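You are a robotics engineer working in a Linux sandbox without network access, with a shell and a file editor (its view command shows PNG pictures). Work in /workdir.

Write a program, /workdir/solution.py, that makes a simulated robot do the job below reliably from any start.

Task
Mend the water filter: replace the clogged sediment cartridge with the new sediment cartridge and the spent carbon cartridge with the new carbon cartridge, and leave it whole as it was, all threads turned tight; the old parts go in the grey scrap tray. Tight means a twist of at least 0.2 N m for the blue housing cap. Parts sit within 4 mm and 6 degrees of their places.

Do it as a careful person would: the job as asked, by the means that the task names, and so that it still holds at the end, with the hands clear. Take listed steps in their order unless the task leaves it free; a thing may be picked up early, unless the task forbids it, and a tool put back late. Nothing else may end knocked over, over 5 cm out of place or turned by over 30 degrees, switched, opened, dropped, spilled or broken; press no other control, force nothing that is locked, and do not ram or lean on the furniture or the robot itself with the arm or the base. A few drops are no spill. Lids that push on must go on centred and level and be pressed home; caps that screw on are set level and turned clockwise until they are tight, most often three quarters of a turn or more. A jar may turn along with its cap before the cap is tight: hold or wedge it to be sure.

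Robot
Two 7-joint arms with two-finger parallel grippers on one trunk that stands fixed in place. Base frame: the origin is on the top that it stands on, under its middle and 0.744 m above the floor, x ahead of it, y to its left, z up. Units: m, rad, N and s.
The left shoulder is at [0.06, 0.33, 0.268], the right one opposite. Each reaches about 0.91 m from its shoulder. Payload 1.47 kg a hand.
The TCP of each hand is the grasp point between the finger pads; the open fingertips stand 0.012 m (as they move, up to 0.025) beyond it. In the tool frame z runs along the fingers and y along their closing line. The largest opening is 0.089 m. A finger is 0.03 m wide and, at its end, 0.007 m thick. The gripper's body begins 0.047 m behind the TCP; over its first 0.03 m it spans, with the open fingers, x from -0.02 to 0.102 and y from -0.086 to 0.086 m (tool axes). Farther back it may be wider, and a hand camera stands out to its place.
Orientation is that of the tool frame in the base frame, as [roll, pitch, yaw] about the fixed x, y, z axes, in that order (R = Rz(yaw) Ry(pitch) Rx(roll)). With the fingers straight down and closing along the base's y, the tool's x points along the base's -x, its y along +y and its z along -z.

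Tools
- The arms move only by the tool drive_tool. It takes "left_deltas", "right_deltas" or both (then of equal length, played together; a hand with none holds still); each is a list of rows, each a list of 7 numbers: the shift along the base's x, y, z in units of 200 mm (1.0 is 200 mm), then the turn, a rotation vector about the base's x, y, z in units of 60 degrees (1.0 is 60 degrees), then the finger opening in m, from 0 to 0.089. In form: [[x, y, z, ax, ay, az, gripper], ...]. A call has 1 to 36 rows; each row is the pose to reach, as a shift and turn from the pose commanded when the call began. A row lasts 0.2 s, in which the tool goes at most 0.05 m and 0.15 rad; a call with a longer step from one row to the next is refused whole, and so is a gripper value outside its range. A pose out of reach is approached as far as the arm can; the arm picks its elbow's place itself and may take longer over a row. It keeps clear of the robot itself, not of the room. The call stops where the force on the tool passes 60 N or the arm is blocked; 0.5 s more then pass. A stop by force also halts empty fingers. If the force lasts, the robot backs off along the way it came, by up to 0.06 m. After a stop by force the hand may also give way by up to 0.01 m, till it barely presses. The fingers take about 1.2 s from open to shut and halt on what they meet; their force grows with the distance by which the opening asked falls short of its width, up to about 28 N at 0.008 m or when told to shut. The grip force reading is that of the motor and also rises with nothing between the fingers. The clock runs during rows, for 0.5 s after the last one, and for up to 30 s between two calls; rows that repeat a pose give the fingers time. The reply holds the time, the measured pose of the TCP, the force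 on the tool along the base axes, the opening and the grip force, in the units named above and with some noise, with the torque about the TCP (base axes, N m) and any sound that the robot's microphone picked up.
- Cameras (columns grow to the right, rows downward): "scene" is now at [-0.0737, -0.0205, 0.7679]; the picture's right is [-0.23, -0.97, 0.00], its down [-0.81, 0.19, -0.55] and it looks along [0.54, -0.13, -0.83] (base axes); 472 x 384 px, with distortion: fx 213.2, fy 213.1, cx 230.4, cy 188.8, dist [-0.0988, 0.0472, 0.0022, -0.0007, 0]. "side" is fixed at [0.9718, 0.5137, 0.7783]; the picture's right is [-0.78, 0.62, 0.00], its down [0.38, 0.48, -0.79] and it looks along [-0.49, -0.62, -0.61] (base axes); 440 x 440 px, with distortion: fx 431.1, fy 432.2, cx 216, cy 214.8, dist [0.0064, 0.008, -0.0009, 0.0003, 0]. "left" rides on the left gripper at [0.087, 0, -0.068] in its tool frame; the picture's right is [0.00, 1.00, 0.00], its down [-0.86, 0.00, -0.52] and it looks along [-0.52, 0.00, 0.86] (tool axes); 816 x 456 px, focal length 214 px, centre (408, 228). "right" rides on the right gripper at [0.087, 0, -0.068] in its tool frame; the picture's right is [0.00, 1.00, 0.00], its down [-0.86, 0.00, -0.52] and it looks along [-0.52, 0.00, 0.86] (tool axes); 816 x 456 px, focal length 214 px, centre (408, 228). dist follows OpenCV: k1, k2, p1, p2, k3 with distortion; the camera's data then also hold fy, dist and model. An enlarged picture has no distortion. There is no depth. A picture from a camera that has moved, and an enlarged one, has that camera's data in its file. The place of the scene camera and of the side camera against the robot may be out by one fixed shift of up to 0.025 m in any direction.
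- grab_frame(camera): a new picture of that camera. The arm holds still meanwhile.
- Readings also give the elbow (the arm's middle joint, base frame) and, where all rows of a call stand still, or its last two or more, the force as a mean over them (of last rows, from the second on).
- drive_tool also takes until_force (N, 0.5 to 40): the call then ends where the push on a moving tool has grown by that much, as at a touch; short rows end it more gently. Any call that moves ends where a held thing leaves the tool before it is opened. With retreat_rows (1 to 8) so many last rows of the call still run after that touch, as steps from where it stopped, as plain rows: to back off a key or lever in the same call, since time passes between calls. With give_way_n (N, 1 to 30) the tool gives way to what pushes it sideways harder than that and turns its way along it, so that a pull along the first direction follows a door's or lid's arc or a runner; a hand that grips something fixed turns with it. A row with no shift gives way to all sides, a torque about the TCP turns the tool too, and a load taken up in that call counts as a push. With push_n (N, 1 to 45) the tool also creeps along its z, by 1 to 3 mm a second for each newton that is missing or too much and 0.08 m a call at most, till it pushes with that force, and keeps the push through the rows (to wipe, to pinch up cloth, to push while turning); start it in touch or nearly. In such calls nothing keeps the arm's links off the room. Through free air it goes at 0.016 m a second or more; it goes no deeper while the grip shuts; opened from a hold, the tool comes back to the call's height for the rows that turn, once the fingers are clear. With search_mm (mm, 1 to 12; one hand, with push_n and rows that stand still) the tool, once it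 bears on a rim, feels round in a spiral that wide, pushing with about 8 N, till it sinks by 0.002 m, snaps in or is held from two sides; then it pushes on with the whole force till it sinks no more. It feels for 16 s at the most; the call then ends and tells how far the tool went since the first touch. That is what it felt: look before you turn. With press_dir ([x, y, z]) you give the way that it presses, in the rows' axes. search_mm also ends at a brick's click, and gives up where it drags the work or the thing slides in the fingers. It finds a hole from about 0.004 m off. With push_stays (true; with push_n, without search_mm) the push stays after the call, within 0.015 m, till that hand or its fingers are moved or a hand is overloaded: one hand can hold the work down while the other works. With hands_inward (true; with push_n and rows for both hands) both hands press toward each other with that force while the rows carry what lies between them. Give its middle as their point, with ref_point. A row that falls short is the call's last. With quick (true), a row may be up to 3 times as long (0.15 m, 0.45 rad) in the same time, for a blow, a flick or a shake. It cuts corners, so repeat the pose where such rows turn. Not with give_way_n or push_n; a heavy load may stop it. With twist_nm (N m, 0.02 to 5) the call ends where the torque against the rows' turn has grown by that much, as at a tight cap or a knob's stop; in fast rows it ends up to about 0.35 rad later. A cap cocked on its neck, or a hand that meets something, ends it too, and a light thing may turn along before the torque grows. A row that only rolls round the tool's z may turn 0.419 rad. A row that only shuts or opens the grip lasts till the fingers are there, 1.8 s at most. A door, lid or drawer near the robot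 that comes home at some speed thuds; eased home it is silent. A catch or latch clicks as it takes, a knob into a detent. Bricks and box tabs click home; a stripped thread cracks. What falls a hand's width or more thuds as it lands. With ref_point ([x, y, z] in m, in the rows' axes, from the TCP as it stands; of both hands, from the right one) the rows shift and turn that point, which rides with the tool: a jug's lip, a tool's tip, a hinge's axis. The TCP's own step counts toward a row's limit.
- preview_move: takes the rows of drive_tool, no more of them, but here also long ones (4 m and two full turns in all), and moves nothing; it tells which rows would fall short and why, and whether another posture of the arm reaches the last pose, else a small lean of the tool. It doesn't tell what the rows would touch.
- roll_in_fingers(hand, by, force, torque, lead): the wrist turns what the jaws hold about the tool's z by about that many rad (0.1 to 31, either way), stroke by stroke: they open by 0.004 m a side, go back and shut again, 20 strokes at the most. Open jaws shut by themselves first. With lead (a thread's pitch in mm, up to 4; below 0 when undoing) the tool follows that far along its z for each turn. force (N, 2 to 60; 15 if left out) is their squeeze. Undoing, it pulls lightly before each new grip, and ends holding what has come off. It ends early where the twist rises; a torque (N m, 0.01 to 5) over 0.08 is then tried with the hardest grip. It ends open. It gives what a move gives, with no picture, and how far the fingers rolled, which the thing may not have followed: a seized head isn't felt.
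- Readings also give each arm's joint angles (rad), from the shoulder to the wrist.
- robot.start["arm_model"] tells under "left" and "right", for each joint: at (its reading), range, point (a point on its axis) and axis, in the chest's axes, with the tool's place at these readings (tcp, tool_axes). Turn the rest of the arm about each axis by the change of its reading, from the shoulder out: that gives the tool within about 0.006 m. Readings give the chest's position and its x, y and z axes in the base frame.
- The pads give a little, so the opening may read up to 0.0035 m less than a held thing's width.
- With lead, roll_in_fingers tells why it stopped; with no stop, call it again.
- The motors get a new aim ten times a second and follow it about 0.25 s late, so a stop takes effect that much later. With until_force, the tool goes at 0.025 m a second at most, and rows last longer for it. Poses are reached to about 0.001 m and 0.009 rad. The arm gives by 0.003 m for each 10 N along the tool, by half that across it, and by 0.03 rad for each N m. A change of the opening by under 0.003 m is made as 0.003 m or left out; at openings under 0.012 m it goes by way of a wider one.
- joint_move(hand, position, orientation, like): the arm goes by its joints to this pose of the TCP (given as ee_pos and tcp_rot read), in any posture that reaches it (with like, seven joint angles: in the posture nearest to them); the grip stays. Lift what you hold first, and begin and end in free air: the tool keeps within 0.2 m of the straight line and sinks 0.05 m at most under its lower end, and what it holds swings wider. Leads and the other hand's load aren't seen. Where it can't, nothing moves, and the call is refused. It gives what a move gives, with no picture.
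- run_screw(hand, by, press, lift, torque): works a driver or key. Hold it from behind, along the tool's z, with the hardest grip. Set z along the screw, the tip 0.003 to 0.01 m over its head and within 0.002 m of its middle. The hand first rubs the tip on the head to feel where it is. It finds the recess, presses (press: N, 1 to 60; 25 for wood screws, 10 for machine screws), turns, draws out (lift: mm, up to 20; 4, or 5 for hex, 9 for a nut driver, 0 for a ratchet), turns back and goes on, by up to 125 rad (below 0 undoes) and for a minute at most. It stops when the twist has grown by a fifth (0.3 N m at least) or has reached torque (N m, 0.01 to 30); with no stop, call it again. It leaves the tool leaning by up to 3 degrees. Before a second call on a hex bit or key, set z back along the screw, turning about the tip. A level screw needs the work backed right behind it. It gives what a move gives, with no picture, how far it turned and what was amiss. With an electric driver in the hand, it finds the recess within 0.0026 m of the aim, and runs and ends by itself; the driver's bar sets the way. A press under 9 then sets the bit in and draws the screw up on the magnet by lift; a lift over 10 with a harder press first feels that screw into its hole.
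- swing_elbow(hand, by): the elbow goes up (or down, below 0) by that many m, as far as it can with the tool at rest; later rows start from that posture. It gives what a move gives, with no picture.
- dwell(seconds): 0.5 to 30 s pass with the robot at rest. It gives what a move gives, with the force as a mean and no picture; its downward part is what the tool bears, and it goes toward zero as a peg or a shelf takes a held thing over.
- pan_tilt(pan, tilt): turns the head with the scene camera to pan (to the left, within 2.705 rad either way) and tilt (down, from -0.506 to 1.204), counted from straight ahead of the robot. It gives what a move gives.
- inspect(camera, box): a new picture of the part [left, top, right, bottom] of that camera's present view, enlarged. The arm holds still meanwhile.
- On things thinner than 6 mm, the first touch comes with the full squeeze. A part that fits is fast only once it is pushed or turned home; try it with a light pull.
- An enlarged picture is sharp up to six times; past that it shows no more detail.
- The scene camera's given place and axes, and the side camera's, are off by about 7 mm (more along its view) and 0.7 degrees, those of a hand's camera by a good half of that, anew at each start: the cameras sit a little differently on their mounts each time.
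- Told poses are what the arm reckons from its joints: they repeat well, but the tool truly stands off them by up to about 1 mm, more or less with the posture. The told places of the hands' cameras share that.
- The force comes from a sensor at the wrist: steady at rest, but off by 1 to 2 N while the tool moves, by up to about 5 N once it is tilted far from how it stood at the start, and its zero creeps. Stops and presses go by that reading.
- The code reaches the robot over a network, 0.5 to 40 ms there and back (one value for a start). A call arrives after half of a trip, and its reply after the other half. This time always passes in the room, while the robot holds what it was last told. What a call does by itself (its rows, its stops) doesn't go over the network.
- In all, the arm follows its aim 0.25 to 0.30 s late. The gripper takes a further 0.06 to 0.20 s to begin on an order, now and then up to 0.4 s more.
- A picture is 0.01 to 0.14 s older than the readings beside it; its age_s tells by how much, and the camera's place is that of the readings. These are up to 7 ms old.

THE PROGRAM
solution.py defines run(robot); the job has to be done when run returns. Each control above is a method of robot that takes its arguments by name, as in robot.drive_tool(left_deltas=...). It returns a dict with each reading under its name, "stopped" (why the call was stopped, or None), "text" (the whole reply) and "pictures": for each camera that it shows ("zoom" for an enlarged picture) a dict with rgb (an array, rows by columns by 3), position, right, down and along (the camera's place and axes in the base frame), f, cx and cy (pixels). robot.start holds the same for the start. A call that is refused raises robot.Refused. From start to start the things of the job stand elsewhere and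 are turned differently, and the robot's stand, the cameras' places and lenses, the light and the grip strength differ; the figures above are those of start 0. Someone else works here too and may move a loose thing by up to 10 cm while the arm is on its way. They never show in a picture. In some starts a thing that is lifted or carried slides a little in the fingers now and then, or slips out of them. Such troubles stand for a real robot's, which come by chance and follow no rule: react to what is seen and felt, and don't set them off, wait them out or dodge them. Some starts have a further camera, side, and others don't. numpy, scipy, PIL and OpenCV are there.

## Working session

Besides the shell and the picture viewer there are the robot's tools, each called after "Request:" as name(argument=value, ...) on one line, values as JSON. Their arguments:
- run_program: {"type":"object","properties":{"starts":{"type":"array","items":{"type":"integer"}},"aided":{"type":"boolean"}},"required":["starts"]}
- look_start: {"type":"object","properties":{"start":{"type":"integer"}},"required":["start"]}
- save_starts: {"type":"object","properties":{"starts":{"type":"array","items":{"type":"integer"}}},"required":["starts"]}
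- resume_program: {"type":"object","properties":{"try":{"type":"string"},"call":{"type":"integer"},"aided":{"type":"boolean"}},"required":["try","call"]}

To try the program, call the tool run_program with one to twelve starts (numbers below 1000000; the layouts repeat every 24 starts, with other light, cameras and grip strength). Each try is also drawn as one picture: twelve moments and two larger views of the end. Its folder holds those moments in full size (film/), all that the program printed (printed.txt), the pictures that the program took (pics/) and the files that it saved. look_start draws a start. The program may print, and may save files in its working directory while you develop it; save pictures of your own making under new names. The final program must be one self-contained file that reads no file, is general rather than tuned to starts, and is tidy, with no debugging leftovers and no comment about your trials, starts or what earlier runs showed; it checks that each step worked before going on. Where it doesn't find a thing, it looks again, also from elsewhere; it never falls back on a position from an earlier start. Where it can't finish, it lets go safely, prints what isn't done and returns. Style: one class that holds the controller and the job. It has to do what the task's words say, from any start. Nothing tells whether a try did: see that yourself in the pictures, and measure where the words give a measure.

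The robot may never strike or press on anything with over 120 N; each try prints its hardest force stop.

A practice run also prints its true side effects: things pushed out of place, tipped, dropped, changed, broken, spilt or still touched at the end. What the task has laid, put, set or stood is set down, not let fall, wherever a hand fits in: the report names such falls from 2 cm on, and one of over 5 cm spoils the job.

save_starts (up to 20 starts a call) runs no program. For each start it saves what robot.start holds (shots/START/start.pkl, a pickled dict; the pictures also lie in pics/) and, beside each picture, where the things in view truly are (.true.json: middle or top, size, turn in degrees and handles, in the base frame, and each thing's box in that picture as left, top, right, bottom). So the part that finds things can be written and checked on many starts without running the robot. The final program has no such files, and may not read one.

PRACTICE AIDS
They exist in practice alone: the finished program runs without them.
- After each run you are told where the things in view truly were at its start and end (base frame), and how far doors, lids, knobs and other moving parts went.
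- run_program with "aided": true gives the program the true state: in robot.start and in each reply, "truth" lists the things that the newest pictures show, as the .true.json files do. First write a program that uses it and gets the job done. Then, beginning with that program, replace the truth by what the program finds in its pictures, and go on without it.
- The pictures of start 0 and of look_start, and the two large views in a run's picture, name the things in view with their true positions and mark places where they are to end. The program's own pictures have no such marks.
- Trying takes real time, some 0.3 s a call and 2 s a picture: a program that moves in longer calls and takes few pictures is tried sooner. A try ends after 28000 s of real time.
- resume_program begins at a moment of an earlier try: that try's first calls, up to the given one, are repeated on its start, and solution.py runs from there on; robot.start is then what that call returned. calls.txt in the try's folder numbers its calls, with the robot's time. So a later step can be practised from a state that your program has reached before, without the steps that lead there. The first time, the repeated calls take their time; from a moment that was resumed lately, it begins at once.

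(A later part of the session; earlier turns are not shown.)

```bash
cd /workdir && cat src/60_handle.py
```

```text
    # ------------------------------------------------------------------ choosing how to carry a part

    def hold_of(self, part, lean, bite, end=1):
        """The part's pose in the tool, gripped bite metres deep at one end with the tool leaning."""
        half, radius = self.size(part)
        width = 2 * (KNOB_RADIUS * self.scale if part.kind == "cap" and bite < KNOB_HEIGHT else radius)
        outward = -np.array([np.sin(lean), 0.0, np.cos(lean)])
        inset = bite - 0.009 * np.cos(lean) - 0.015 * abs(np.sin(lean))
        centre = (fingertip(width) - 0.009) * UP - (half - inset) * outward
        return SimpleNamespace(part=part, width=width, centre=centre, axis=end * outward)

    def holds(self, part):
        """The ways to hold the part as it rests: (cost, hold, its axis in the room)."""
        if part.kind == "cap" and part.axis[2] > 0.9:
            choices = [(0.0, 0.0, KNOB_BITE * self.scale, 1)]
        elif part.kind == "cap":
            leans, bite, end = ((0.3, 0.55, 0.8), 0.035, -1) if part.axis[2] < -0.8 else ((0.6, 1.0, 1.25, 1.45), 0.054, 1)
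            choices = [(0.0, side * lean, bite, end) for lean in leans for side in (-1, 1)]
        elif part.axis[2] > 0.99:
            bite = (SEAT_HEIGHT + LENGTH - RIM_HEIGHT) * self.scale - 0.004
            choices = [(2 * abs(lean), lean, bite, 1) for lean in (0.0, -0.2, 0.2, -0.4, 0.4, -0.55, 0.55)]
        else:
            choices = [(30 * (0.06 - bite), lean, bite, 1) for bite in (0.058, 0.036, 0.026)
                       for lean in (0.0, -0.5, 0.5, -0.8, 0.8, -1.05, 1.05, -1.25, 1.25)]
        axes = [part.axis, -part.axis] if part.kind != "cap" and abs(part.axis[2]) < 0.6 else [part.axis]
        return [(cost, self.hold_of(part, *style), axis) for cost, *style in choices for axis in axes]

    @staticmethod
    def tool_poses(hold, centre, axis, count=24):
        """The tool poses all round an axis that put the held part at a place."""
        in_tool = np.column_stack([unit(np.cross([0, 1, 0], hold.axis)), [0, 1, 0], hold.axis])
        tools = frame_about(axis) @ turn(np.arange(count)[:, None] * UP * 2 * np.pi / count) @ in_tool.T
        return centre - tools @ hold.centre, tools

    def rated_poses(self, hand, hold, centre, axis, rise):
        """The usable tool poses for gripping or leaving a part at a place: (cost, pose, opening)."""
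        positions, tools = self.tool_poses(hold, centre, axis, 24 if abs(axis[2]) > 0.9 else 48)
        strain = np.maximum(*(self.strain(hand, positions + up * UP, tools) for up in (0, rise)))
        positions, tools, strain = (a[np.isfinite(strain)] for a in (positions, tools, strain))
        if not len(strain):
            return []
        strain += self.crowding(hand, positions, tools, hold.width, hold.part) / 2
        rated = []
        for play, penalty in ((0.024, 0.0), (0.012, 0.7)):
            opening = min(hold.width + play, WIDEST)
            cost = strain + penalty + self.crowding(hand, positions, tools, opening, hold.part) / 2
            rated += [(c, pose, opening) for c, pose in zip(cost, zip(positions, tools)) if np.isfinite(c)]
        return sorted(rated, key=lambda option: option[0])

    def rise_for(self, part, slot):
        """How far a part has to be lifted to come clear of its housing, or of the table and the tray."""
        if slot is None:
            return 0.05
        return 0.02 + self.scale * (0.04 if part.kind == "cap" else RIM_HEIGHT - SEAT_HEIGHT)

    def placings(self, hand, hold, goals):
        """The best ways to leave the held part at one of the goals: (cost, pose, opening, goal)."""
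        options = []
        for goal in sorted(goals, key=lambda goal: goal.cost):
            if len(options) > 3 and goal.cost > min(option[0] for option in options):
                break
            rated = self.rated_poses(hand, hold, goal.centre, goal.axis, self.rise_for(hold.part, goal.slot))
            options += [(cost + goal.cost, pose, opening, goal) for cost, pose, opening in rated[:9:4]]
        return sorted(options, key=lambda option: option[0])

    def way_through(self, poses, holds):
        """Whether the working hand can go from where it is through the poses, with these loads."""
        corners = []
        for start, goal, hold in zip([self.measured(), *poses], poses, holds):
            near = np.linalg.norm((goal[0] - start[0])[:2]) < 0.03 and np.allclose(goal[1], start[1], atol=0.05)
            leg = [to_polar(self.hand, pose) for pose in (start, goal)] if near else self.route(self.hand, start, goal, hold)
            if leg is None:
                return False
            corners += leg
        return self.in_reach(self.hand, corners)

    def plan(self, part, goals):
        """Chooses the hand and the grasp for taking a part to one of the goals, or returns None."""
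        options = []
        for hand, (cost, hold, axis) in itertools.product(SHOULDER, self.holds(part)):
            grasps = self.rated_poses(hand, hold, part.centre, axis, self.rise_for(part, part.slot))[:9:4]
            places = self.placings(hand, hold, goals)[:3:2] if grasps else []
            options += [(cost + grasp[0] + place[0] + 0.5 * (hand != self.hand), hand, hold, grasp, place)
                        for grasp in grasps for place in places]
        options.sort(key=lambda option: option[0])
        for _, hand, hold, (_, grasp, opening), (_, place, _, goal) in options[:6] + options[6:60:4]:
            self.use(hand)
            lifted = grasp[0] + self.rise_for(part, part.slot) * UP, grasp[1]
            risen = place[0] + self.rise_for(part, goal.slot) * UP, place[1]
            if self.way_through([self.stand_off(grasp), grasp, lifted, risen, place], [None] * 3 + [hold] * 2):
                return SimpleNamespace(hold=hold, grasp=grasp, opening=opening)
        return None

    # ------------------------------------------------------------------ carrying a part

    @staticmethod
    def stand_off(pose, distance=0.065):
        """The pose from which the open fingers slide down over a part."""
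        position, tool = pose
        return position + distance * unit(UP - tool[2, 1] * tool[:, 1]), tool

    def nearest_pose(self, hold, centre, axis, tool):
        """Of the tool poses that put a held part at a place, the one turned most like the given axes."""
        if hold.part.kind != "cap" and axis @ tool @ hold.axis < 0:
            axis = -axis
        positions, tools = self.tool_poses(hold, centre, axis, 360)
        best = np.argmax(np.sum(tools * tool, axis=(1, 2)))
        return positions[best], tools[best]

    def close_on(self, hold, pose):
        """Goes from the stand-off down to the grasp and shuts the fingers on the part."""
        self.move(*self.stand_off(pose, np.linalg.norm(pose[0] - self.measured()[0])))
        if self.move(*pose, step=0.005, until_force=5) and np.linalg.norm(self.measured()[0] - pose[0]) > 0.008:
            raise RuntimeError(f"the fingers met something on the way to the {hold.part.name}")
        self.shut(hold)

    def shut(self, hold):
        self.grip(0.0)
        if abs(self.sensed("width") - hold.width) > 0.006:
            raise RuntimeError(f"the fingers missed the {hold.part.name}")

    def pick(self, plan, views):
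        """Takes the part, after a last look at it from just above."""
        hold, part = plan.hold, plan.hold.part
        self.opening[self.hand] = WIDEST
        self.travel(self.stand_off(plan.grasp))
        views = views + [self.snapshot()]
        before = part.centre
        if part.slot is None:
            seen = self.polish(views, part) > 0.6 * RECOGNISED
        else:
            seen = self.refit_filter(views)
        if not seen or np.linalg.norm(part.centre - before) > 0.012:
            raise RuntimeError(f"the {part.name} is not where it was")
        self.opening[self.hand] = plan.opening
        self.close_on(hold, self.nearest_pose(hold, part.centre, part.axis, plan.grasp[1]))
        self.lift(hold)

    def lift(self, hold):
        """Lifts the gripped part clear, away from anything that it leans on."""
        part, self.held = hold.part, hold
        rise = self.rise_for(part, part.slot) * (UP - 0.6 * part.axis[2] * part.axis * [1, 1, 0])
        position, tool = self.measured()
        slot, part.slot = part.slot, None
        if self.move(position + 0.015 * unit(rise), step=0.005, until_force=7):
            part.slot, self.held = slot, None
            self.move(position)
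            raise RuntimeError(f"the {part.name} is stuck")
        self.move(position + rise, tool, step=0.015)

    def carry_to(self, goals_for):
        """Carries the load to above the best of its goals. Returns the tool pose there and the opening."""
        hold = self.held
        for _ in range(4):
            for _, pose, opening, goal in self.placings(self.hand, hold, goals_for(hold.part))[:8]:
                risen = pose[0] + self.rise_for(hold.part, goal.slot) * UP, pose[1]
                if self.way_through([risen, pose], [hold] * 2):
                    break
            else:
                break
            self.travel(risen)
            if goal.slot is None or self.goal_stands(goal):
                return pose, opening
        raise RuntimeError(f"the {hold.part.name} cannot be taken to its place")

    def goal_stands(self, goal):
        """Whether the housing under the load is still where the goal took it to be."""
        before, part, pose = self.filter, self.held.part, self.measured()
        if self.refit_filter([self.without_load(self.snapshot())]):
            if np.linalg.norm(self.seat(part, goal.slot) - goal.centre) < 0.004:
                self.set_filter(before)
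                return True
        self.look_at_filter(goal.slot)
        if np.linalg.norm(self.seat(part, goal.slot) - goal.centre) > 0.002:
            return False
        self.travel(pose)
        return True

    def lower(self, pose, depth=0.012):
        """Lowers the load until it bears, at most depth below the pose. Returns its height over the pose."""
        position, tool = pose
        self.move(np.append(position[:2], self.measured()[0][2]), tool, step=0.01)
        for height, step in ((0.012, 0.005), (-depth, 0.0012)):
            if self.measured()[0][2] > position[2] + height and self.move(
                    position + height * UP, tool, step=step, until_force=3.5):
                break
        return self.measured()[0][2] - position[2]

    def let_go(self, opening):
        """Opens the fingers and draws them clear of the part."""
        position, tool = self.measured()
        if self.held:
            self.held.part.centre, self.held.part.axis = position + tool @ self.held.centre, tool @ self.held.axis
        self.held = None
        self.grip(opening)
        self.move(*self.stand_off((position, tool)), step=0.015)

    def set_down(self, goals_for):
        """Stands the load on the table or in the tray, and sees where it has stayed."""
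        part = self.held.part
        pose, opening = self.carry_to(goals_for)
        if not -0.018 < self.lower(pose, 0.02) < 0.026:
            raise RuntimeError(f"the {part.name} did not come to rest where it should")
        self.let_go(opening)
        stayed = self.in_sight(part)
        self.unwind()
        if not stayed:
            self.locate(part)

    def in_sight(self, part):
        """Whether the hand's camera shows the part where it is taken to be."""
        around = part.centre + lattice(*[(-0.004, 0, 0.004)] * 3).reshape(-1, 3)
        return self.score_of(self.match([self.snapshot()], part.kind, around, part.axis, 0.006).max()) > 0.7 * RECOGNISED

    def score_of(self, score):
        return score

    def set_in(self, slot, rise=0.0):
        """Lowers the load into or onto a housing, to rise above its seat. Returns the opening to leave it with."""
        pose, opening = self.carry_to(lambda part: self.slot_goals(part, slot))
        pose = pose[0] + rise * UP, pose[1]
        height = self.lower(pose)
        if height > SAG:
            self.pause(push_n=4, search_mm=6, press_dir=[0, 0, -1])
            height = self.lower((np.append(self.measured()[0][:2], pose[0][2]), pose[1]))
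        if not -0.007 < height < SAG:
            raise RuntimeError(f"the {self.held.part.name} does not go home")
        return opening
```

```bash
cd /workdir && cat src/70_job.py; cat dev.py mk.sh
```

```text
    # ------------------------------------------------------------------ where parts can go

    def goal(self, part, foot, cost, axis=UP):
        return SimpleNamespace(centre=foot + self.underside(part, axis) * UP, axis=axis, slot=None, cost=cost)

    def table_goals(self, part, hands, toward):
        """Places to stand a part on. A cap may be tipped onto its rim, or from its knob onto its side."""
        ways, around = [(0.0, UP)], heading(np.arange(6) * np.pi / 3)
        if part.kind == "cap" and part.axis[2] < -0.8:
            ways = [(0.0, axis) for axis in unit(around - 0.55 * UP)]
        elif part.kind == "cap" and part.axis[2] < 0.3:
            ways += [(0.5, axis) for axis in unit(UP + 0.35 * around)]
        return [self.goal(part, spot, cost + extra, axis)
                for spot, cost in self.free_spots(part, hands, toward) for extra, axis in ways]

    def tray_goals(self, part):
        goals = []
        for x, y in itertools.product((-0.045, 0.0, 0.045), (-0.075, -0.045, 0.045, 0.075)):
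            foot = self.tray.centre + self.tray.frame @ [x, y, 0.004 - self.tray.half[2]]
            room = self.clearance(foot + 0.02 * UP, part)
            if room > self.size(part)[1] + 0.015:
                goals.append(self.goal(part, foot, 30 * max(0.07 - room, 0)))
        return goals

    def slot_goals(self, part, slot):
        return [SimpleNamespace(centre=self.seat(part, slot), axis=UP, slot=slot, cost=0.0)]

    @staticmethod
    def nearest_hand(point):
        return min(SHOULDER, key=lambda hand: np.linalg.norm((point - SHOULDER[hand])[:2]))

    def take(self, part, goals_for):
        """Picks a part up so that it can go to one of its goals, standing it elsewhere first if need be."""
        for _ in range(5):
            if part.slot is None:
                views = self.locate(part)
            if part.slot is not None:
                views = self.look_at_filter(part.slot)
            goals = goals_for(part)
            plan = self.plan(part, goals) if part.axis[2] > 0.99 else None
            if plan:
                return self.pick(plan, views)
            self.restand(part, views, goals[0].centre if goals else part.centre)
        raise RuntimeError(f"the {part.name} cannot be held the right way")

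    def restand(self, part, views, toward):
        """Stands a part on a free spot, if possible one that suits the hand nearest to a point."""
        first = self.nearest_hand(part.centre)
        for hands, near in (([first, self.nearest_hand(toward)], (toward + part.centre) / 2), ([first], part.centre)):
            goals = self.table_goals(part, hands, near)
            plan = self.plan(part, goals)
            if plan:
                self.pick(plan, views)
                return self.set_down(lambda _: goals)
        raise RuntimeError(f"no hand can grip the {part.name} where it is")

    # ------------------------------------------------------------------ threads

    def roll(self):
        return to_polar(self.hand, self.aim[self.hand])[5]

    def knob_pose(self, cap, roll):
        """The hold on the knob of a cap that is on its housing, and the tool pose for it at a roll."""
        hold = self.hold_of(cap, 0.0, KNOB_BITE * self.scale)
        x, y, _ = cap.centre - SHOULDER[self.hand]
        tool = turn((np.arctan2(y, x) + roll) * UP) @ FINGERS_DOWN
        return hold, (cap.centre - tool @ hold.centre, tool)

    def grip_knob(self, cap, roll):
        """Goes to a cap that is on its housing and grips its knob."""
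        if np.linalg.norm((cap.centre - SHOULDER[self.hand])[:2]) > 0.645:
            self.use(self.nearest_hand(cap.centre))
        views, before = self.look_at_filter(cap.slot), cap.centre
        self.travel(self.stand_off(self.knob_pose(cap, roll)[1], 0.04))
        if not self.refit_filter(views + [self.snapshot()]) or np.linalg.norm(cap.centre - before) > 0.03:
            raise RuntimeError("the filter is not where it was")
        hold, pose = self.knob_pose(cap, roll)
        self.opening[self.hand] = hold.width + 0.018
        self.close_on(hold, pose)
        return hold

    def regrip(self, cap, roll):
        """Lets the knob go, turns the wrist back to the given roll and grips the knob again."""
        hold, (position, tool) = self.knob_pose(cap, self.roll())
        self.grip(hold.width + 0.016)
        if self.move(position, tool, step=0.003, until_force=4):
            self.shift(0.004 * UP)
        self.spin(roll - self.roll(), 0.38)
        self.shut(hold)

    def comes_away(self):
        """Pulls lightly on the gripped cap and tells whether it follows."""
        position = self.measured()[0]
        if self.shift(0.004 * UP, step=0.001, until_force=4) or self.measured()[0][2] < position[2] + 0.0025:
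            self.move(position)
            return False
        return True

    def turn_cap(self, cap, angle, step, **options):
        """Turns the gripped cap anticlockwise along its thread. Tells whether it was stopped."""
        start = self.roll()
        stopped = self.spin(angle, step, THREAD_LEAD, **options)
        rise = cap.centre[2] + (self.roll() - start) * THREAD_LEAD - self.seat(cap, cap.slot)[2]
        cap.centre = self.seat(cap, cap.slot) + np.clip(rise, 0, THREAD_DEPTH) * UP
        return stopped

    def unscrew(self, cap):
        """Unscrews a cap, stroke by stroke, and lifts it off."""
        hold = self.grip_knob(cap, -STROKE)
        self.turn_cap(cap, 0.3, 0.04)
        for _ in range(5):
            self.turn_cap(cap, STROKE - self.roll(), 0.14)
            if self.comes_away():
                return self.lift(hold)
            self.regrip(cap, -STROKE)
        raise RuntimeError(f"the {cap.name} does not come off")

    def screw(self, cap):
        """Turns the gripped cap clockwise, stroke by stroke, until it is tight."""
        for _ in range(6):
            if self.turn_cap(cap, -STROKE - self.roll(), 0.13, twist_nm=0.25) and self.tighten():
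                return
            if self.roll() < 0.5 - STROKE:
                self.regrip(cap, STROKE)
        raise RuntimeError(f"the {cap.name} does not come tight")

    def tighten(self):
        """Winds the twist up in small steps, until it is firm or the whole filter turns along with it.

        Tells whether the cap then bears a tight twist.
        """
        for _ in range(20):
            self.spin(-0.01, 0.005)
            if self.sensed("wrist_torque")[2] > FIRM:
                break
        return self.sensed("wrist_torque")[2] > TIGHT

    # ------------------------------------------------------------------ the job

    def prepare(self, slot):
        part = self.new[slot]
        views = self.locate(part)
        if part.axis[2] < 0.99:
            self.restand(part, views, self.seat(part, slot))

    def open_housing(self, slot):
        cap = self.caps[slot]
        views = self.locate(cap) if cap.slot is None else None
        if cap.slot is not None:
            self.unscrew(cap)
            self.set_down(lambda _: self.table_goals(cap, [self.hand], self.seat(cap, slot)))
        elif cap.axis[2] < 0.99 or cap.centre[2] > self.table + 0.055:
            self.restand(cap, views, self.seat(cap, slot))

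    def scrap_old(self, slot):
        part = self.old[slot]
        if part.slot is None:
            self.look_at_tray()
        self.take(part, self.tray_goals)
        self.set_down(self.tray_goals)
        self.look_at_tray()
        if not self.in_tray(part):
            raise RuntimeError(f"the {part.name} is not in the tray")

    def insert_new(self, slot):
        part = self.new[slot]
        self.take(part, lambda _: self.slot_goals(part, slot))
        self.let_go(self.set_in(slot))
        part.centre, part.axis = self.seat(part, slot), UP
        if not self.in_sight(part):
            raise RuntimeError(f"the {part.name} does not show in its housing")
        part.slot = slot

    def close_housing(self, slot):
        cap = self.caps[slot]
        if cap.slot is None:
            self.take(cap, lambda _: self.slot_goals(cap, slot))
            self.set_in(slot, THREAD_DEPTH)
            cap.centre, cap.axis, cap.slot, self.held = self.seat(cap, slot) + THREAD_DEPTH * UP, UP, slot, None
            self.regrip(cap, STROKE)
        else:
            self.grip_knob(cap, STROKE)
        self.screw(cap)
        self.let_go(self.sensed("width") + 0.018)
        self.look_at_filter(slot)
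        if abs(cap.centre[2] - self.seat(cap, slot)[2]) > 0.003:
            raise RuntimeError(f"the {cap.name} is tight but not down")

    def recover(self):
        """After a mishap: sets down what is still held, and draws the open hand clear."""
        hold = self.held
        if hold and self.sensed("width") > hold.width - 0.012:
            position, tool = self.measured()
            foot = (position + tool @ hold.centre)[2] - self.underside(hold.part, tool @ hold.axis)
            at_filter = any(np.linalg.norm((position - self.on_filter(slot, 0))[:2]) < 0.04 for slot in range(3))
            self.shift(np.clip(self.table + (0.175 if at_filter else 0.06) - foot, 0.005, 0.12) * UP, step=0.015)
            return self.set_down(lambda part: self.table_goals(part, [self.hand], position))
        self.let_go(max(self.sensed("width") + 0.016, 0.06))
        if hold:
            hold.part.centre[2], hold.part.axis = self.table + 0.04, UP
            self.reading = self.robot.dwell(seconds=3)
        return self.unwind()

    def attempt(self, step, slot, tries=6):
        """Does a step, recovering and trying again where it goes wrong. Tells whether it worked."""
        for _ in range(tries):
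            if self.succeeds(step, slot):
                return True
            if not any(self.succeeds(remedy) for remedy in (self.recover, self.recover, self.abandon)):
                break
        return False

    def succeeds(self, action, *arguments):
        try:
            action(*arguments)
        except (RuntimeError, self.robot.Refused) as trouble:
            print(f"Trouble: {trouble}.")
            return False
        return True

    def abandon(self):
        """The last resort: lowers a load where it is until it bears, and lets it go."""
        if self.held:
            self.shift(-0.3 * UP, step=0.01, until_force=4)
        self.let_go(self.sensed("width") + 0.016)

    def work(self):
        self.survey()
        for slot in range(2):
            self.attempt(self.prepare, slot, 2)
        for slot in range(2):
            for step in (self.open_housing, self.scrap_old, self.insert_new, self.close_housing):
                if not self.attempt(step, slot):
                    print("FAILED", step.__name__, slot)
                    return
        self.sweep(REST)
        print("DONE")


def run(robot):
    FilterRepair(robot).work()


# ---- dev hooks
import time as _time, pickle as _pickle, traceback as _tb
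np.set_printoptions(linewidth=200, suppress=True, precision=4)
def _fmt(x):
    if isinstance(x, SimpleNamespace):
        d = vars(x)
        if 'name' in d: return f"<{x.name} {None if x.centre is None else np.round(x.centre,4)} {np.round(x.axis,2)}>"
        if 'rgb' in d: return 'V'
        if 'width' in d: return f"hold({np.round(x.centre,4)},{np.round(x.axis,3)})"
        if 'grasp' in d: return f"plan({_fmt(x.hold)} open {x.opening:.3f} {_fmt(x.grasp)})"
        if 'cost' in d: return f"goal{np.round(x.centre,3)}"
        if 'half' in d: return f"solid{np.round(x.centre,3)}"
        return 'NS'
    if isinstance(x, (list, tuple)):
        return '[' + ','.join(_fmt(y) for y in x[:3]) + (f'..{len(x)}' if len(x) > 3 else '') + ']'
    if isinstance(x, np.ndarray): return str(np.round(x, 4)) if x.size < 7 else ('z' + str(np.round(x[:, 2], 2)) if x.shape == (3, 3) else 'A')
    if isinstance(x, (float, np.floating)): return '%.4f' % x
    if callable(x): return getattr(x, '__name__', 'f')
    return str(x)
class _Rob:
    def __init__(s, r): s.r = r; s.start = r.start; s.Refused = r.Refused; s.n = 0; s.V = []; s.job = None; s.T = {}
    def __getattr__(s, name):
        def f(**kw):
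            assert s.n < 900 and s.job.reading['time_s'] < 2200
            rep = getattr(s.r, name)(**kw); s.n += 1; h = s.job.hand; pad = ' ' * s.job._d
            if name == 'preview_move':
                if 'every row is in reach' not in rep: print(pad + f'#{s.n} preview', rep['text'][:260].replace('\n', ' '))
            elif 'time_s' in rep:
                o = {k: v for k, v in kw.items() if 'deltas' not in k}
                extra = [l for l in rep['text'].split('\n') if not l.startswith(('left', 'right', 'time_s', 'chest', 'head pan', 'stopped in'))]
                print(pad + f"#{s.n} . {h[0]} t{rep['time_s']} p{rep[h+'_ee_pos']} psi{to_polar(h,(np.array(rep[h+'_ee_pos']),Rotation.from_euler('xyz',rep[h+'_tcp_rot']).as_matrix()))[5]:.3f} F{rep[h+'_ft_force']} T{rep[h+'_wrist_torque']} q5={rep[h+'_joint angles'][4]:.1f} w{rep[h+'_width']} g{rep[h+'_grasp_force']} ez{rep[h+'_elbow'][2]:.2f}", o or '', 'STOP ' + rep['stopped'][:110] if rep['stopped'] else '', extra[1:] or '')
            elif name == 'grab_frame':
                p = rep['pictures'][h]; d = {k: v for k, v in p.items() if k != 'rgb'}; d['png'] = cv2.imencode('.jpg', p['rgb'], [1, 96])[1]
                j = s.job
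                st = {k: getattr(j, k) for k in ('mount', 'scale', 'table', 'filter', 'tray', 'parts', 'held', 'hand')}
                s.V.append(dict(n=s.n, tag='x', hand=h, pic=d, state={k: v for k, v in j.reading.items() if k not in ('pictures', 'text', 'truth')}, truth=rep.get('truth'), job=_pickle.dumps(st)))
                o = []
                for t in rep.get('truth') or []:
                    if 'centre' in t:
                        key = (t['name'], tuple(t['centre']), t['tilt'])
                        if not any(k[0] == key[0] and np.abs(np.subtract(k[1], key[1])).max() < 0.0015 and abs(k[2] - key[2]) < 2 for k in s.T):
                            s.T[key] = 1; o.append(f"{t['name'][:12]}{t['centre']}y{t['yaw']:.0f}t{t['tilt']}")
                print(pad + f'#{s.n} pic', 'TRUE ' + ' '.join(o) if o else '')
            return rep
        return f
def _wrap(name):
    g = getattr(FilterRepair, name)
    def f(self, *a, **k):
        big = name in _BIG
        if big: print(' ' * self._d + f'> {name}', *map(_fmt, a))
        self._d += 1; t = _time.process_time()
        try: r = g(self, *a, **k)
        except RuntimeError as e:
            if not hasattr(e, 'told'): print(' ' * self._d + f'!! {name}: {e}'); e.told = 1
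            raise
        finally: self._d -= 1
        if not big: print(' ' * self._d + f'= {name}', *[_fmt(x) for x in a if not isinstance(x, list)], '->', _fmt(r), f'{self.filter}' if 'filter' in name else '', f's{self.scale:.3f} z{self.table:.4f}' if name == 'calibrate' else '', '(%.1fs)' % (_time.process_time() - t))
        return r
    f.__name__ = name
    setattr(FilterRepair, name, f)
_BIG = 'survey locate take restand unscrew screw open_housing scrap_old insert_new close_housing pick set_down recover nudge prepare inspect tighten unwind'.split()
for _n in _BIG + 'calibrate orient_filter find_tray search polish refit_filter plan slide_of lower comes_away carry_to in_slot score_of'.split():
    if hasattr(FilterRepair, _n): _wrap(_n)
def run(robot):
    import sys
    out = sys.stdout; sys.stdout = open('log.txt', 'w')
    r = _Rob(robot); j = r.job = FilterRepair(r); j._d = 0; t = _time.time()
    try: (_exp if '_exp' in globals() else FilterRepair.work)(j)
    except Exception: print('EXC', _tb.format_exc()[-900:])
    _pickle.dump((r.V, dict(leaflet=j.leaflet, plain=j.plain)), open('data.pkl', 'wb'))
    sys.stdout.close(); sys.stdout = out
    print(''.join(l[:110].rstrip() + ' | ' for l in open('log.txt') if l.startswith(('Trouble', 'FAILED', 'DONE', 'EXC', 'Not ', 'The ')))[-700:], 'sim', j.reading['time_s'], 'wall %.0f' % (_time.time() - t))
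#!/bin/bash
cd /workdir; cat src/*.py > final.py; if [ "$1" = final ]; then cp final.py solution.py; else cat final.py dev.py $1 > solution.py; fi; python3 -c "import ast;ast.parse(open('solution.py').read())"; wc -l final.py
```

```bash
cd /workdir && cat src/30_vision.py src/40_find.py
```

```text
    # ------------------------------------------------------------------ pictures

    def snapshot(self):
        return self.view_of(self.hand, self.robot.grab_frame(camera=self.hand)["pictures"][self.hand])

    def view_of(self, hand, picture):
        """A hand camera's picture with its geometry and the maps that shapes are matched on."""
        tcp, tool = self.measured(hand)
        view = SimpleNamespace(
            hand=hand, tool=tool, eye=np.array(picture["position"], float), f=float(picture["f"]),
            axes=np.column_stack([picture[k] for k in ("right", "down", "along")]),
            middle=np.array([picture["cx"], picture["cy"]], np.float32),
            rgb=cv2.GaussianBlur(np.asarray(picture["rgb"], np.float32), (0, 0), 0.7))
        view.free = np.ones(view.rgb.shape[:2], np.uint8)
        for box in hand_boxes(self.reading[hand + "_width"])[:9]:
            grown = [(low - 0.004, high + 0.004) for low, high in box]
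            view = self.hiding(view, tcp + np.array(list(itertools.product(*grown))) @ tool.T)
        view.colours = self.colour_maps(view)
        view.grain = {}
        return view

    def hiding(self, view, points):
        """The same view without the pixels that the points enclose."""
        hull = cv2.convexHull(np.clip(self.project(view, points)[0], -9999, 9999).astype(np.int32))
        return SimpleNamespace(**{**vars(view), "free": cv2.fillConvexPoly(view.free.copy(), hull, 0)})

    def colour_maps(self, view):
        """For each colour cue, how well each pixel fits it, from 0 to 1."""
        red, green, blue = cv2.split(view.rgb)
        light = (red + green + blue) / 3
        bright = np.percentile(light[::4, ::4], 85)
        level = light / bright
        spread = (view.rgb.max(axis=2) - view.rgb.min(axis=2)) / (light + 20)
        size = int(view.f / 10) | 1
        around = cv2.dilate(cv2.blur(light, (3, 3)), np.ones((size, size), np.uint8))

        def ramp(value, zero, one):
            return np.clip((value - zero) / (one - zero), 0, 1)

        bluish = ramp((blue - np.maximum(red, green)) / (blue + 15), 0.15, 0.4)
        maps = {"blue": bluish,
                "inside": ramp(blue / (cv2.dilate(blue * bluish, np.ones((4 * size, 4 * size), np.uint8)) + 5), 0.6, 0.4),
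                "olive": ramp((green - blue) / (green + 15), 0.12, 0.27) * ramp(np.abs(green - 1.1 * red) / (green + 15), 0.3, 0.18),
                "green": ramp((green - np.maximum(red, blue)) / (green + 15), 0.08, 0.22),
                "black": ramp(level, 0.45, 0.25),
                "white": ramp(level, 0.25, 0.5) * ramp(spread, 0.6, 0.35),
                "brown": ramp((red - green) / (red + 15), 0.15, 0.3) * ramp(level, 0.9, 0.65),
                "grey": ramp(level, 0.85, 0.6) * ramp(spread, 0.5, 0.25),
                "hollow": ramp(light / (around + 5), 0.8, 0.5)}
        return np.stack([maps[cue] for cue in CUES[2:]])

    def grain_map(self, view, blur):
        """The direction of the edges near each pixel, as a doubled angle scaled by their clarity."""
        if blur not in view.grain:
            image = np.log(cv2.GaussianBlur(view.rgb, (0, 0), 0.5 * blur) + 20)
            image += 1.5 * (image - image.mean(axis=2, keepdims=True))
            gx, gy = (cv2.Sobel(image, cv2.CV_32F, *order) * (1 + 0.5 * blur) / 8 for order in ((1, 0), (0, 1)))
            xx, yy, xy = (cv2.GaussianBlur(a.sum(axis=2), (0, 0), blur) for a in (gx * gx, gy * gy, gx * gy))
            view.grain[blur] = np.stack([yy - xx, -2 * xy]) / (xx + yy + 0.003)
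        return view.grain[blur]

    def camera(self, view):
        """A view's eye point and axes, corrected for how its camera sits on the hand."""
        mount = self.mount[view.hand]
        return view.eye + view.tool @ mount[:3], turn(view.tool @ mount[3:]) @ view.axes

    def project(self, view, points):
        """The points' pixels, and which of them lie in the picture and clear of the hand."""
        eye, axes = (a.astype(points.dtype) for a in self.camera(view))
        local = ((points - eye).reshape(-1, 3) @ axes).reshape(points.shape)
        pixels = local[..., :2] * (view.f / np.maximum(local[..., 2:], 0.003)) + view.middle
        rows, columns = self.cells(view, pixels)
        inside = (np.abs(pixels[..., 0] - columns) < 1) & (np.abs(pixels[..., 1] - rows) < 1)
        return pixels, inside & (local[..., 2] > 0.02) & (view.free[rows, columns] > 0)

    @staticmethod
    def cells(view, pixels):
        height, width = view.free.shape
        return (np.clip(pixels[..., 1] + 0.5, 0, height - 1).astype(np.int32),
                np.clip(pixels[..., 0] + 0.5, 0, width - 1).astype(np.int32))

    # ------------------------------------------------------------------ matching shapes

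    def outline(self, view, kind, centres, axes):
        """A shape's sample points at many poses: their pixels, outward normals and visibility."""
        height, radius, place, far, face, cue = self.shapes[kind]
        height, radius = height * self.scale, radius * self.scale
        to_eye = self.camera(view)[0].astype(centres.dtype) - centres
        above = np.sum(to_eye * axes, axis=1, keepdims=True)
        aside = to_eye - above * axes
        away = np.linalg.norm(aside, axis=1, keepdims=True) + 1e-6
        front = aside / away
        limb = np.arccos(np.minimum(radius / away, 1))
        angle = far * np.pi + place * (limb + far * (np.pi - 2 * limb))
        cos, sin = np.cos(angle)[..., None], np.sin(angle)[..., None]
        front, across, axes = front[:, None], np.cross(axes, front)[:, None], axes[:, None]
        outward = cos * front + sin * across
        tangent = np.where((cue == 1)[:, None], axes, cos * across - sin * front)
        points = centres[:, None] + height[:, None] * axes + radius[:, None] * outward
        pixels, seen = self.project(view, points)
        seen &= np.where(face == 0, away > radius, face * (above - height) > 0.2 * away)
        eye, frame = (a.astype(centres.dtype) for a in self.camera(view))
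        normal = np.cross(points - eye, tangent)
        normal *= np.sign(np.sum(normal * outward, axis=2, keepdims=True))
        return pixels, unit((normal.reshape(-1, 3) @ frame[:, :2]).reshape(pixels.shape)), seen

    def match(self, views, kind, centres, axes, slack):
        """How well a shape fits the views at each pose (about 0 to 1), to within slack metres."""
        cue = self.shapes[kind][5].astype(int)
        edge, cues = cue < 2, np.unique(cue)
        member = (cue[:, None] == cues).astype(np.float32)
        weights = np.full((len(centres), len(cues)), 4.0)
        totals = np.where(cues == CUES.index("inside"), 1.0, 0.2) * weights
        centres, axes = centres.astype(np.float32), np.broadcast_to(axes, centres.shape).astype(np.float32)
        for view in views:
            shown = np.flatnonzero(self.project(view, centres)[1] | (len(centres) < 3000))
            if not len(shown):
                continue
            distance = np.maximum(np.linalg.norm(centres - view.eye, axis=1), 0.1)
            blur = 0.5 * slack * view.f / np.percentile(distance[shown], 25)
            grain = self.grain_map(view, float(1.5 ** max(0, round(np.log(blur) / np.log(1.5)))))
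            for some in np.array_split(shown, 1 + len(shown) // 2000):
                pixels, normals, seen = self.outline(view, kind, centres[some], axes[some])
                rows, columns = self.cells(view, pixels)
                if kind != "cap":
                    seen &= view.colours[0, rows, columns] < 0.9
                nx, ny = normals[:, edge, 0], normals[:, edge, 1]
                cos, sin = grain[:, rows[:, edge], columns[:, edge]]
                fits = np.empty(seen.shape, np.float32)
                fits[:, edge] = cos * (ny * ny - nx * nx) - sin * 2 * nx * ny
                fits[:, ~edge] = view.colours[cue[~edge] - 2, rows[:, ~edge], columns[:, ~edge]]
                totals[some] += (fits * seen) @ member / distance[some, None] ** 2
                weights[some] += seen @ member / distance[some, None] ** 2
        floor, power = np.array([CUE_WEIGHTS.get(CUES[i], (0.0, 1.0)) for i in cues]).T
        return np.prod((floor + (1 - floor) * np.maximum(totals / weights, 0)) ** power, axis=1)

    def blue_area(self, view, parts):
        """The pixels that the caps among the parts cover; no edge shows within them."""
        area = np.zeros(view.free.shape, np.uint8)
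        radius = self.shapes["cap"][1]
        for kind, centre, axis in parts:
            if kind == "cap":
                sunk = centre - axis * KNOB_HEIGHT * self.scale
                pixels = self.outline(view, kind, np.array([centre, sunk]), np.array([axis, axis]))[0]
                for corners in (pixels[0, radius > 0.03], pixels[:, radius < 0.03].reshape(-1, 2)):
                    cv2.fillConvexPoly(area, cv2.convexHull(np.clip(corners + 0.5, -9999, 9999).astype(np.int32)), 1)
        return area

    def edges(self, view, part, span, covered):
        """The strongest edge within span metres of each outline point: pixels, normals, weights."""
        kind, centre, axis = part
        pixels, normals, seen = (a[0] for a in self.outline(view, kind, centre[None], axis[None]))
        seen &= (self.shapes[kind][5] < 2) & (covered[self.cells(view, pixels + 2 * normals)] == 0)
        reach = max(2.0, span * view.f / np.linalg.norm(centre - view.eye))
        steps = np.arange(-np.ceil(reach) - 1, np.ceil(reach) + 1.1, 0.5)
        lines = pixels[:, None] + steps[:, None] * normals[:, None]
        sideways = (normals[:, ::-1] * [1, -1])[:, None]
        profile = np.mean([cv2.remap(view.rgb, (lines + k * sideways).astype(np.float32), None, cv2.INTER_LINEAR,
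                                     borderMode=cv2.BORDER_REPLICATE) for k in (-1, 0, 1)], axis=0)
        slope = profile[:, 2:] - profile[:, :-2]
        strength = np.linalg.norm(slope, axis=2)
        if kind == "cap":
            blue = (profile[..., 2] - profile[..., :2].max(axis=2)) / (profile[..., 2] + 15)
            strength *= blue[:, :-2] - blue[:, 2:] > 0.025
        steps = steps[1:-1]
        best = np.argmax((strength * np.exp(-(steps / reach) ** 2))[:, 1:-1], axis=1) + 1
        before, peak, after = (strength[np.arange(len(best)), best + k] for k in (-1, 0, 1))
        offset = steps[best] + np.clip(0.25 * (after - before) / np.maximum(2 * peak - before - after, 0.01), -1, 1)
        return pixels + offset[:, None] * normals, normals, seen * (peak + 0.01) / (peak + 8)

    def fit(self, views, model, guess, sigma, spans):
        """Least squares fit of outlines to edges. model(values) lists (kind, centre, axis).

        Returns the values and the mean weight of the outline points that lie on an edge.
        """
        def misses(offsets):
            parts = model(guess + offsets * sigma)
            return np.concatenate([
                np.sum((self.outline(view, kind, centre[None], axis[None])[0][0] - pixels) * normals, axis=1)
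                for (view, (kind, centre, axis)), (pixels, normals, _) in zip(itertools.product(views, parts), found)])

        offsets = np.zeros(len(guess))
        for span in spans:
            parts, found = model(guess + offsets * sigma), []
            for view in views:
                covered = self.blue_area(view, parts)
                found += [self.edges(view, part, span, covered) for part in parts]
            weights = np.concatenate([f[2] for f in found])
            soft = max(0.7, 300 * span)

            def residuals(offsets):
                miss = misses(offsets)
                return np.concatenate([weights * miss / (1 + (miss / soft) ** 2) ** 0.4, 0.5 * offsets])

            offsets = least_squares(residuals, offsets, method="lm", max_nfev=5 * (len(guess) + 1)).x
        return guess + offsets * sigma, weights @ (np.abs(misses(offsets)) < 1.0) / (np.count_nonzero(weights) + 5)

    # ------------------------------------------------------------------ finding things in pictures

    def map_points(self, height):
        cells = lattice(*map(np.arange, MAP_SHAPE))
        return np.dstack([MAP_CORNER + cells * MAP_CELL, np.full(MAP_SHAPE, self.table + height)])

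    def from_above(self, views, feature, height):
        """A map of a feature of the pictures at a height over the table: the views' median, or NaN."""
        points, layers = self.map_points(height).astype(np.float32), []
        for view in views:
            pixels, seen = self.project(view, points)
            seen &= np.linalg.norm((points - view.eye)[..., :2], axis=2) < 0.65
            layers.append(np.where(seen, cv2.remap(feature(view.rgb), pixels, None, cv2.INTER_LINEAR), np.nan))
        with warnings.catch_warnings():
            warnings.simplefilter("ignore", RuntimeWarning)
            return np.nanmedian(layers, axis=0).astype(np.float32)

    def find_row(self, views, caps, xs, ys, yaws):
        """The filter's pose, out of those given, at which these caps fit best; and their score."""
        step = xs[1] - xs[0]
        centres = lattice(xs, ys, [self.table + CAP_MIDDLE * self.scale]).reshape(-1, 3)
        score = self.match(views, "cap", centres, UP, 0.012).reshape(len(xs), len(ys)).astype(np.float32)
        best = (None, -1.0)
        for yaw in yaws:
            shifts = [(1 - cap.slot) * heading(yaw) * SPACING * self.scale / step for cap in caps]
            each = [cv2.warpAffine(score, np.float32([[1, 0, y], [0, 1, x]]), score.shape[::-1]) for x, y, _ in shifts]
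            joint = (np.mean(each, axis=0) + np.min(each, axis=0)) / 2
            if joint.max() > best[1]:
                best = np.append(centres[np.argmax(joint), :2], yaw), joint.max()
        return best

    def calibrate(self, views):
        """Finds the filter, and from its caps the scale, the table's height and the cameras' mounts."""
        pose, score = self.find_row(views, self.caps, np.arange(0.1, 0.95, 0.008), np.arange(-0.6, 0.6, 0.008),
                                    np.arange(0, np.pi, 0.05))

        def model(values):
            self.filter, self.table, self.scale = values[:3], values[3], float(values[4])
            self.mount = {"left": values[7:13], "right": values[13:]}
            return [("cap", self.on_filter(slot, CAP_MIDDLE + rise), UP) for slot, rise in enumerate([*values[5:7], 0])]

        sigma = np.array([0.02, 0.02, 0.1, 0.01, 0.05, 0.003, 0.003] + ([0.004] * 3 + [0.008] * 3) * 2)
        guess = np.concatenate([pose, [self.table, self.scale], np.zeros(14)])
        values, quality = self.fit(views, model, guess, sigma, (0.016, 0.012, 0.008, 0.004, 0.003))
        model(values if quality > 0.45 else guess)
        return score > 0.05 and quality > 0.45

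    def orient_filter(self, views):
        """Tells the sediment end, with its blue inlet and brown cartridge, from the yellow resin end."""
        evidence = []
        for _ in range(2):
            self.set_filter(self.filter + [0, 0, np.pi])
            inlet, yellow = [0.0], [0.0]
            for view in views:
                wall = self.on_filter(0, 0.055)
                wall += RADIUS * unit((view.eye - wall) * [1, 1, 0])
                pixels, seen = self.project(view, np.array([self.on_filter(*INLET), wall]))
                rows, columns = self.cells(view, pixels)
                seen &= self.blue_area(view, [("cap", cap.centre, UP) for cap in self.caps])[rows, columns] == 0
                _, green, blue = view.rgb[rows[1], columns[1]]
                inlet += [view.colours[0, rows[0], columns[0]]] * int(seen[0])
                yellow += [(2 * green - blue) / 100] * int(seen[1])
            evidence.append(np.mean(inlet) - np.median(yellow))
        if evidence[0] > evidence[1]:
            self.set_filter(self.filter + [0, 0, np.pi])

    def find_tray(self, views, near=None):
        """The tray is a dark rectangle with the bright table all around it."""
        light = self.from_above(views, lambda rgb: rgb.max(axis=2) / np.float32(np.percentile(rgb, 90)), 0.03)
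        bright = np.nan_to_num(np.clip(light, 0.3, 0.75), nan=0.5)
        offsets = lattice(*[np.arange(-48, 49) * MAP_CELL] * 2)
        best, points = (0.15, None, None), self.map_points(TRAY_HALF_SIZES[2])
        for yaw in np.arange(0, np.pi, 0.08):
            beyond = np.max(np.abs(offsets @ turn(yaw * UP)[:2, :2]) - TRAY_HALF_SIZES[:2], axis=2)
            ring, rim = (beyond > 0.008) & (beyond < 0.03), (beyond < -0.008) & (beyond > -0.06)
            contrast = cv2.filter2D(bright, -1, ring / ring.sum() - rim / rim.sum())
            if near is not None:
                contrast *= np.linalg.norm(points - near, axis=2) < 0.15
            if contrast.max() > best[0]:
                best = contrast.max(), points.reshape(-1, 3)[np.argmax(contrast)], yaw
        return None if best[1] is None else solid(best[1], turn(best[2] * UP), TRAY_HALF_SIZES, wall=0.012)

    def find_leaflet(self, views):
        """The leaflet is a sloping sheet of fine print on pale ground. Returns it and its prop, as solids."""
        def print_share(rgb):
            paper = cv2.morphologyEx(rgb, cv2.MORPH_CLOSE, np.ones((7, 7), np.uint8))
            light, ground = rgb.mean(axis=2), paper.mean(axis=2)
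            pale = (np.ptp(paper, axis=2) < 0.45 * ground) & (ground > 0.35 * np.percentile(light, 85))
            return np.minimum(cv2.GaussianBlur((pale & (light < 0.85 * ground)).astype(np.float32), (0, 0), 5) / 0.1, 1)

        def sheets(poses):
            frames = turn(poses[:, 2:3] * UP) @ turn(poses[:, 3:] * [1, 0, 0])
            return np.column_stack([poses[:, :2], self.table + LEAFLET_HALF_SIZES[1] * frames[:, 2, 1]]), frames

        def score_at(poses, blur):
            centres, frames = sheets(poses)
            points = (centres[:, None] + samples.reshape(-1, 3) @ frames.transpose(0, 2, 1)).astype(np.float32)
            totals, counts = 0.0, 30.0
            for view, printed in zip(views, prints):
                pixels, seen = self.project(view, points.reshape(-1, *samples.shape))
                rows, columns = self.cells(view, pixels)
                fits, (dx, dy) = printed[rows, columns], np.moveaxis(unit(np.gradient(pixels[:, 0], axis=2)), -1, 0)
                cos, sin = self.grain_map(view, blur)[:, rows[:, 0], columns[:, 0]]
                fits[:, 0] = cos * (dx * dx - dy * dy) + sin * 2 * dx * dy
                totals, counts = totals + np.sum(fits * seen, axis=(2, 3)), counts + np.sum(seen, axis=(2, 3))
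            return totals / counts @ weights

        corners = np.array([[1, 1, 0], [-1, 1, 0], [-1, -1, 0], [1, -1, 0]]) * LEAFLET_HALF_SIZES
        border = np.linspace(corners, np.roll(corners, 1, axis=0), 8, axis=1)[:, 1:-1]
        sizes, weights = np.array([(1.0, 1.5), (0.4, 0.4), (0.8, 0.6), (1.3, -0.7)]).T
        samples, prints = sizes[:, None, None, None] * border, [print_share(view.rgb) for view in views]
        poses = lattice(np.arange(0.1, 0.8, 0.05), np.arange(-0.4, 0.41, 0.05), np.arange(20) * np.pi / 10, [0.4, 1.1])
        poses = poses.reshape(-1, 4)
        for spread, blur in ((0.02, 7.6), (0.012, 7.6), (0.008, 7.6), (0.005, 3.375), (0.003, 3.375), (0.002, 1.5)):
            best = poses[np.argsort(-score_at(poses, blur))[:12]]
            poses = np.vstack([best, np.repeat(best, 60, axis=0) + self.random.normal(0, spread, (720, 4)) * [1, 1, 5, 7]])
        score = score_at(poses, 1.5)
        if score.max() < 0.6:
            return []
        centre, frame = (a[np.argmax(score)] for a in sheets(poses))
        back = unit(frame[:, 1] * [1, 1, 0])
        prop = centre * [1, 1, 0] + 0.065 * back + self.table * UP
        return [solid(centre, frame, LEAFLET_HALF_SIZES, 0.01),
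                solid(prop, np.column_stack([frame[:, 0], back, UP]), (0.13, 0.06, centre[2] - self.table))]

    def find_plain(self, views):
        """Each map cell's distance from the nearest edge on the table, such as that of the board."""
        def contrast(rgb):
            return cv2.morphologyEx(np.log(cv2.blur(rgb, (3, 3)) + 20), cv2.MORPH_GRADIENT, np.ones((5, 5))).max(axis=2)

        edges = np.nan_to_num(self.from_above(views, contrast, 0.005), nan=1.0)
        return cell_distances(cv2.blur(edges, (3, 3)) < 0.25)

    def search(self, views, part, near=None, radius=0.15):
        """Likely poses of a loose part, near a point or anywhere: (score, centre, axis), best first."""
        if near is None:
            places = lattice(np.arange(-0.02, 0.95, 0.012), np.arange(-0.62, 0.62, 0.012), [0.0])
        else:
            places = near * [1, 1, 0] + lattice(*[np.arange(-radius, radius + 0.001, 0.01)] * 2, [0.0])
        places = places.reshape(-1, 3)
        ways = np.vstack([UP, heading(np.arange(10) * np.pi / 10)])
        ways = np.vstack([ways, -ways]) if part.kind == "cap" else ways
        leaning = [unit(UP + slope * heading(np.arange(16) * np.pi / 8)) for slope in (0.35, 0.9, 2.2)]
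        ways = np.vstack([ways, *leaning])
        axes = np.repeat(ways, len(places), axis=0)
        centres = np.tile(places, (len(ways), 1))
        centres[:, 2] = self.table + 0.005 + self.underside(part, axes)
        rests = (axes[:, 2] % 1 == 0) | (np.abs(self.clearance(centres + 0.04 * axes, part) - 0.02) < 0.025)
        centres, axes = centres[rests], axes[rests]

        def score_at(centres, axes, slack):
            room = np.clip(self.clearance(centres, part) / 0.01 + 1, 0.3, 1)
            return room * self.match(views, part.kind, centres, axes, slack)

        score, seeds = score_at(centres, axes, 0.014), []
        for _ in range(16 if near is None else 8):
            seeds.append(np.argmax(score))
            alike = np.linalg.norm(centres - centres[seeds[-1]], axis=1) < (0.04 if near is None else 0.02)
            score[alike & (np.abs(axes[:, 2] - axes[seeds[-1], 2]) < 0.3)] = -1
        seats = [self.seat(part, slot) for slot in self.vacant_slots(part)]
        floors = np.repeat([self.table] * len(seeds) + [seat[2] - self.size(part)[0] for seat in seats], 150)
        centres, axes = np.array([*centres[seeds], *seats]), np.array([*axes[seeds]] + [UP] * len(seats))
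        for spread in (0.015, 0.012, 0.009, 0.006, 0.004, 0.003, 0.002, 0.001):
            noise = self.random.normal(0, spread, (2, len(centres), 150, 3))
            noise[:, :, 0] = 0
            centres = (centres[:, None] + noise[0]).reshape(-1, 3)
            axes = unit(axes[:, None] + 17 * noise[1]).reshape(-1, 3)
            lowest = floors + self.underside(part, axes)
            centres[:, 2] = np.clip(centres[:, 2], lowest - 0.002, lowest + 0.036)
            score = score_at(centres, axes, min(0.003 + spread, 0.014)).reshape(-1, 150)
            best = score.argmax(axis=1) + np.arange(len(score)) * 150
            centres, axes = centres[best], axes[best]
        return sorted(zip(score.max(axis=1), centres, axes), key=lambda found: -found[0])

    def polish(self, views, part):
        """Fits a loose part's pose to close views, and returns how well it then matches the last one."""
        frame = frame_about(part.axis)

        def model(values):
            return [(part.kind, values[:3], unit(frame @ np.append(values[3:], 1)))]

        sigma = np.array([0.004, 0.004, 0.004, 0.06, 0.06])
        values, _ = self.fit(views, model, np.append(part.centre, [0, 0]), sigma, (0.005, 0.003, 0.002))
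        if model(values)[0][2][2] ** 2 > np.cos(0.16 if part.kind == "cap" else 0.1) ** 2:
            frame, sigma[3:] = frame_about(UP * np.sign(part.axis[2])), 1e-5
            values, _ = self.fit(views, model, np.append(values[:3], [0, 0]), sigma, (0.003, 0.002))
        _, part.centre, part.axis = model(values)[0]
        if part.kind != "cap" and part.axis[2] < 0:
            part.axis = -part.axis
        return self.match(views[-1:], part.kind, part.centre[None], part.axis, 0.004)[0]

    def refit_filter(self, views):
        """Updates the filter's pose from the caps that are on it. Tells whether they were seen."""
        caps = [cap for cap in self.caps if cap.slot is not None]
        near = np.arange(-0.24, 0.24, 0.008)
        x, y, yaw = before = self.filter
        found, _ = self.find_row(views, caps, x + near, y + near, yaw + np.arange(-0.7, 0.71, 0.05))

        def model(values):
            self.filter = values[:3]
            return [("cap", self.on_filter(cap.slot, CAP_MIDDLE + values[3 + cap.slot]), UP) for cap in caps]

        sigma, fits = np.array([0.01, 0.01, 0.1, 0.002, 0.002, 0.001]), []
        for guess, spans in ((before, (0.006, 0.003, 0.002)), (found, (0.012, 0.006, 0.003, 0.002))):
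            fits.append(self.fit(views, model, np.append(guess, np.zeros(3)), sigma, spans))
        values, quality = max(fits, key=lambda result: result[1])
        self.filter = before
        if quality > 0.4:
            self.set_filter(values[:3], values[3:])
        return quality > 0.4
```

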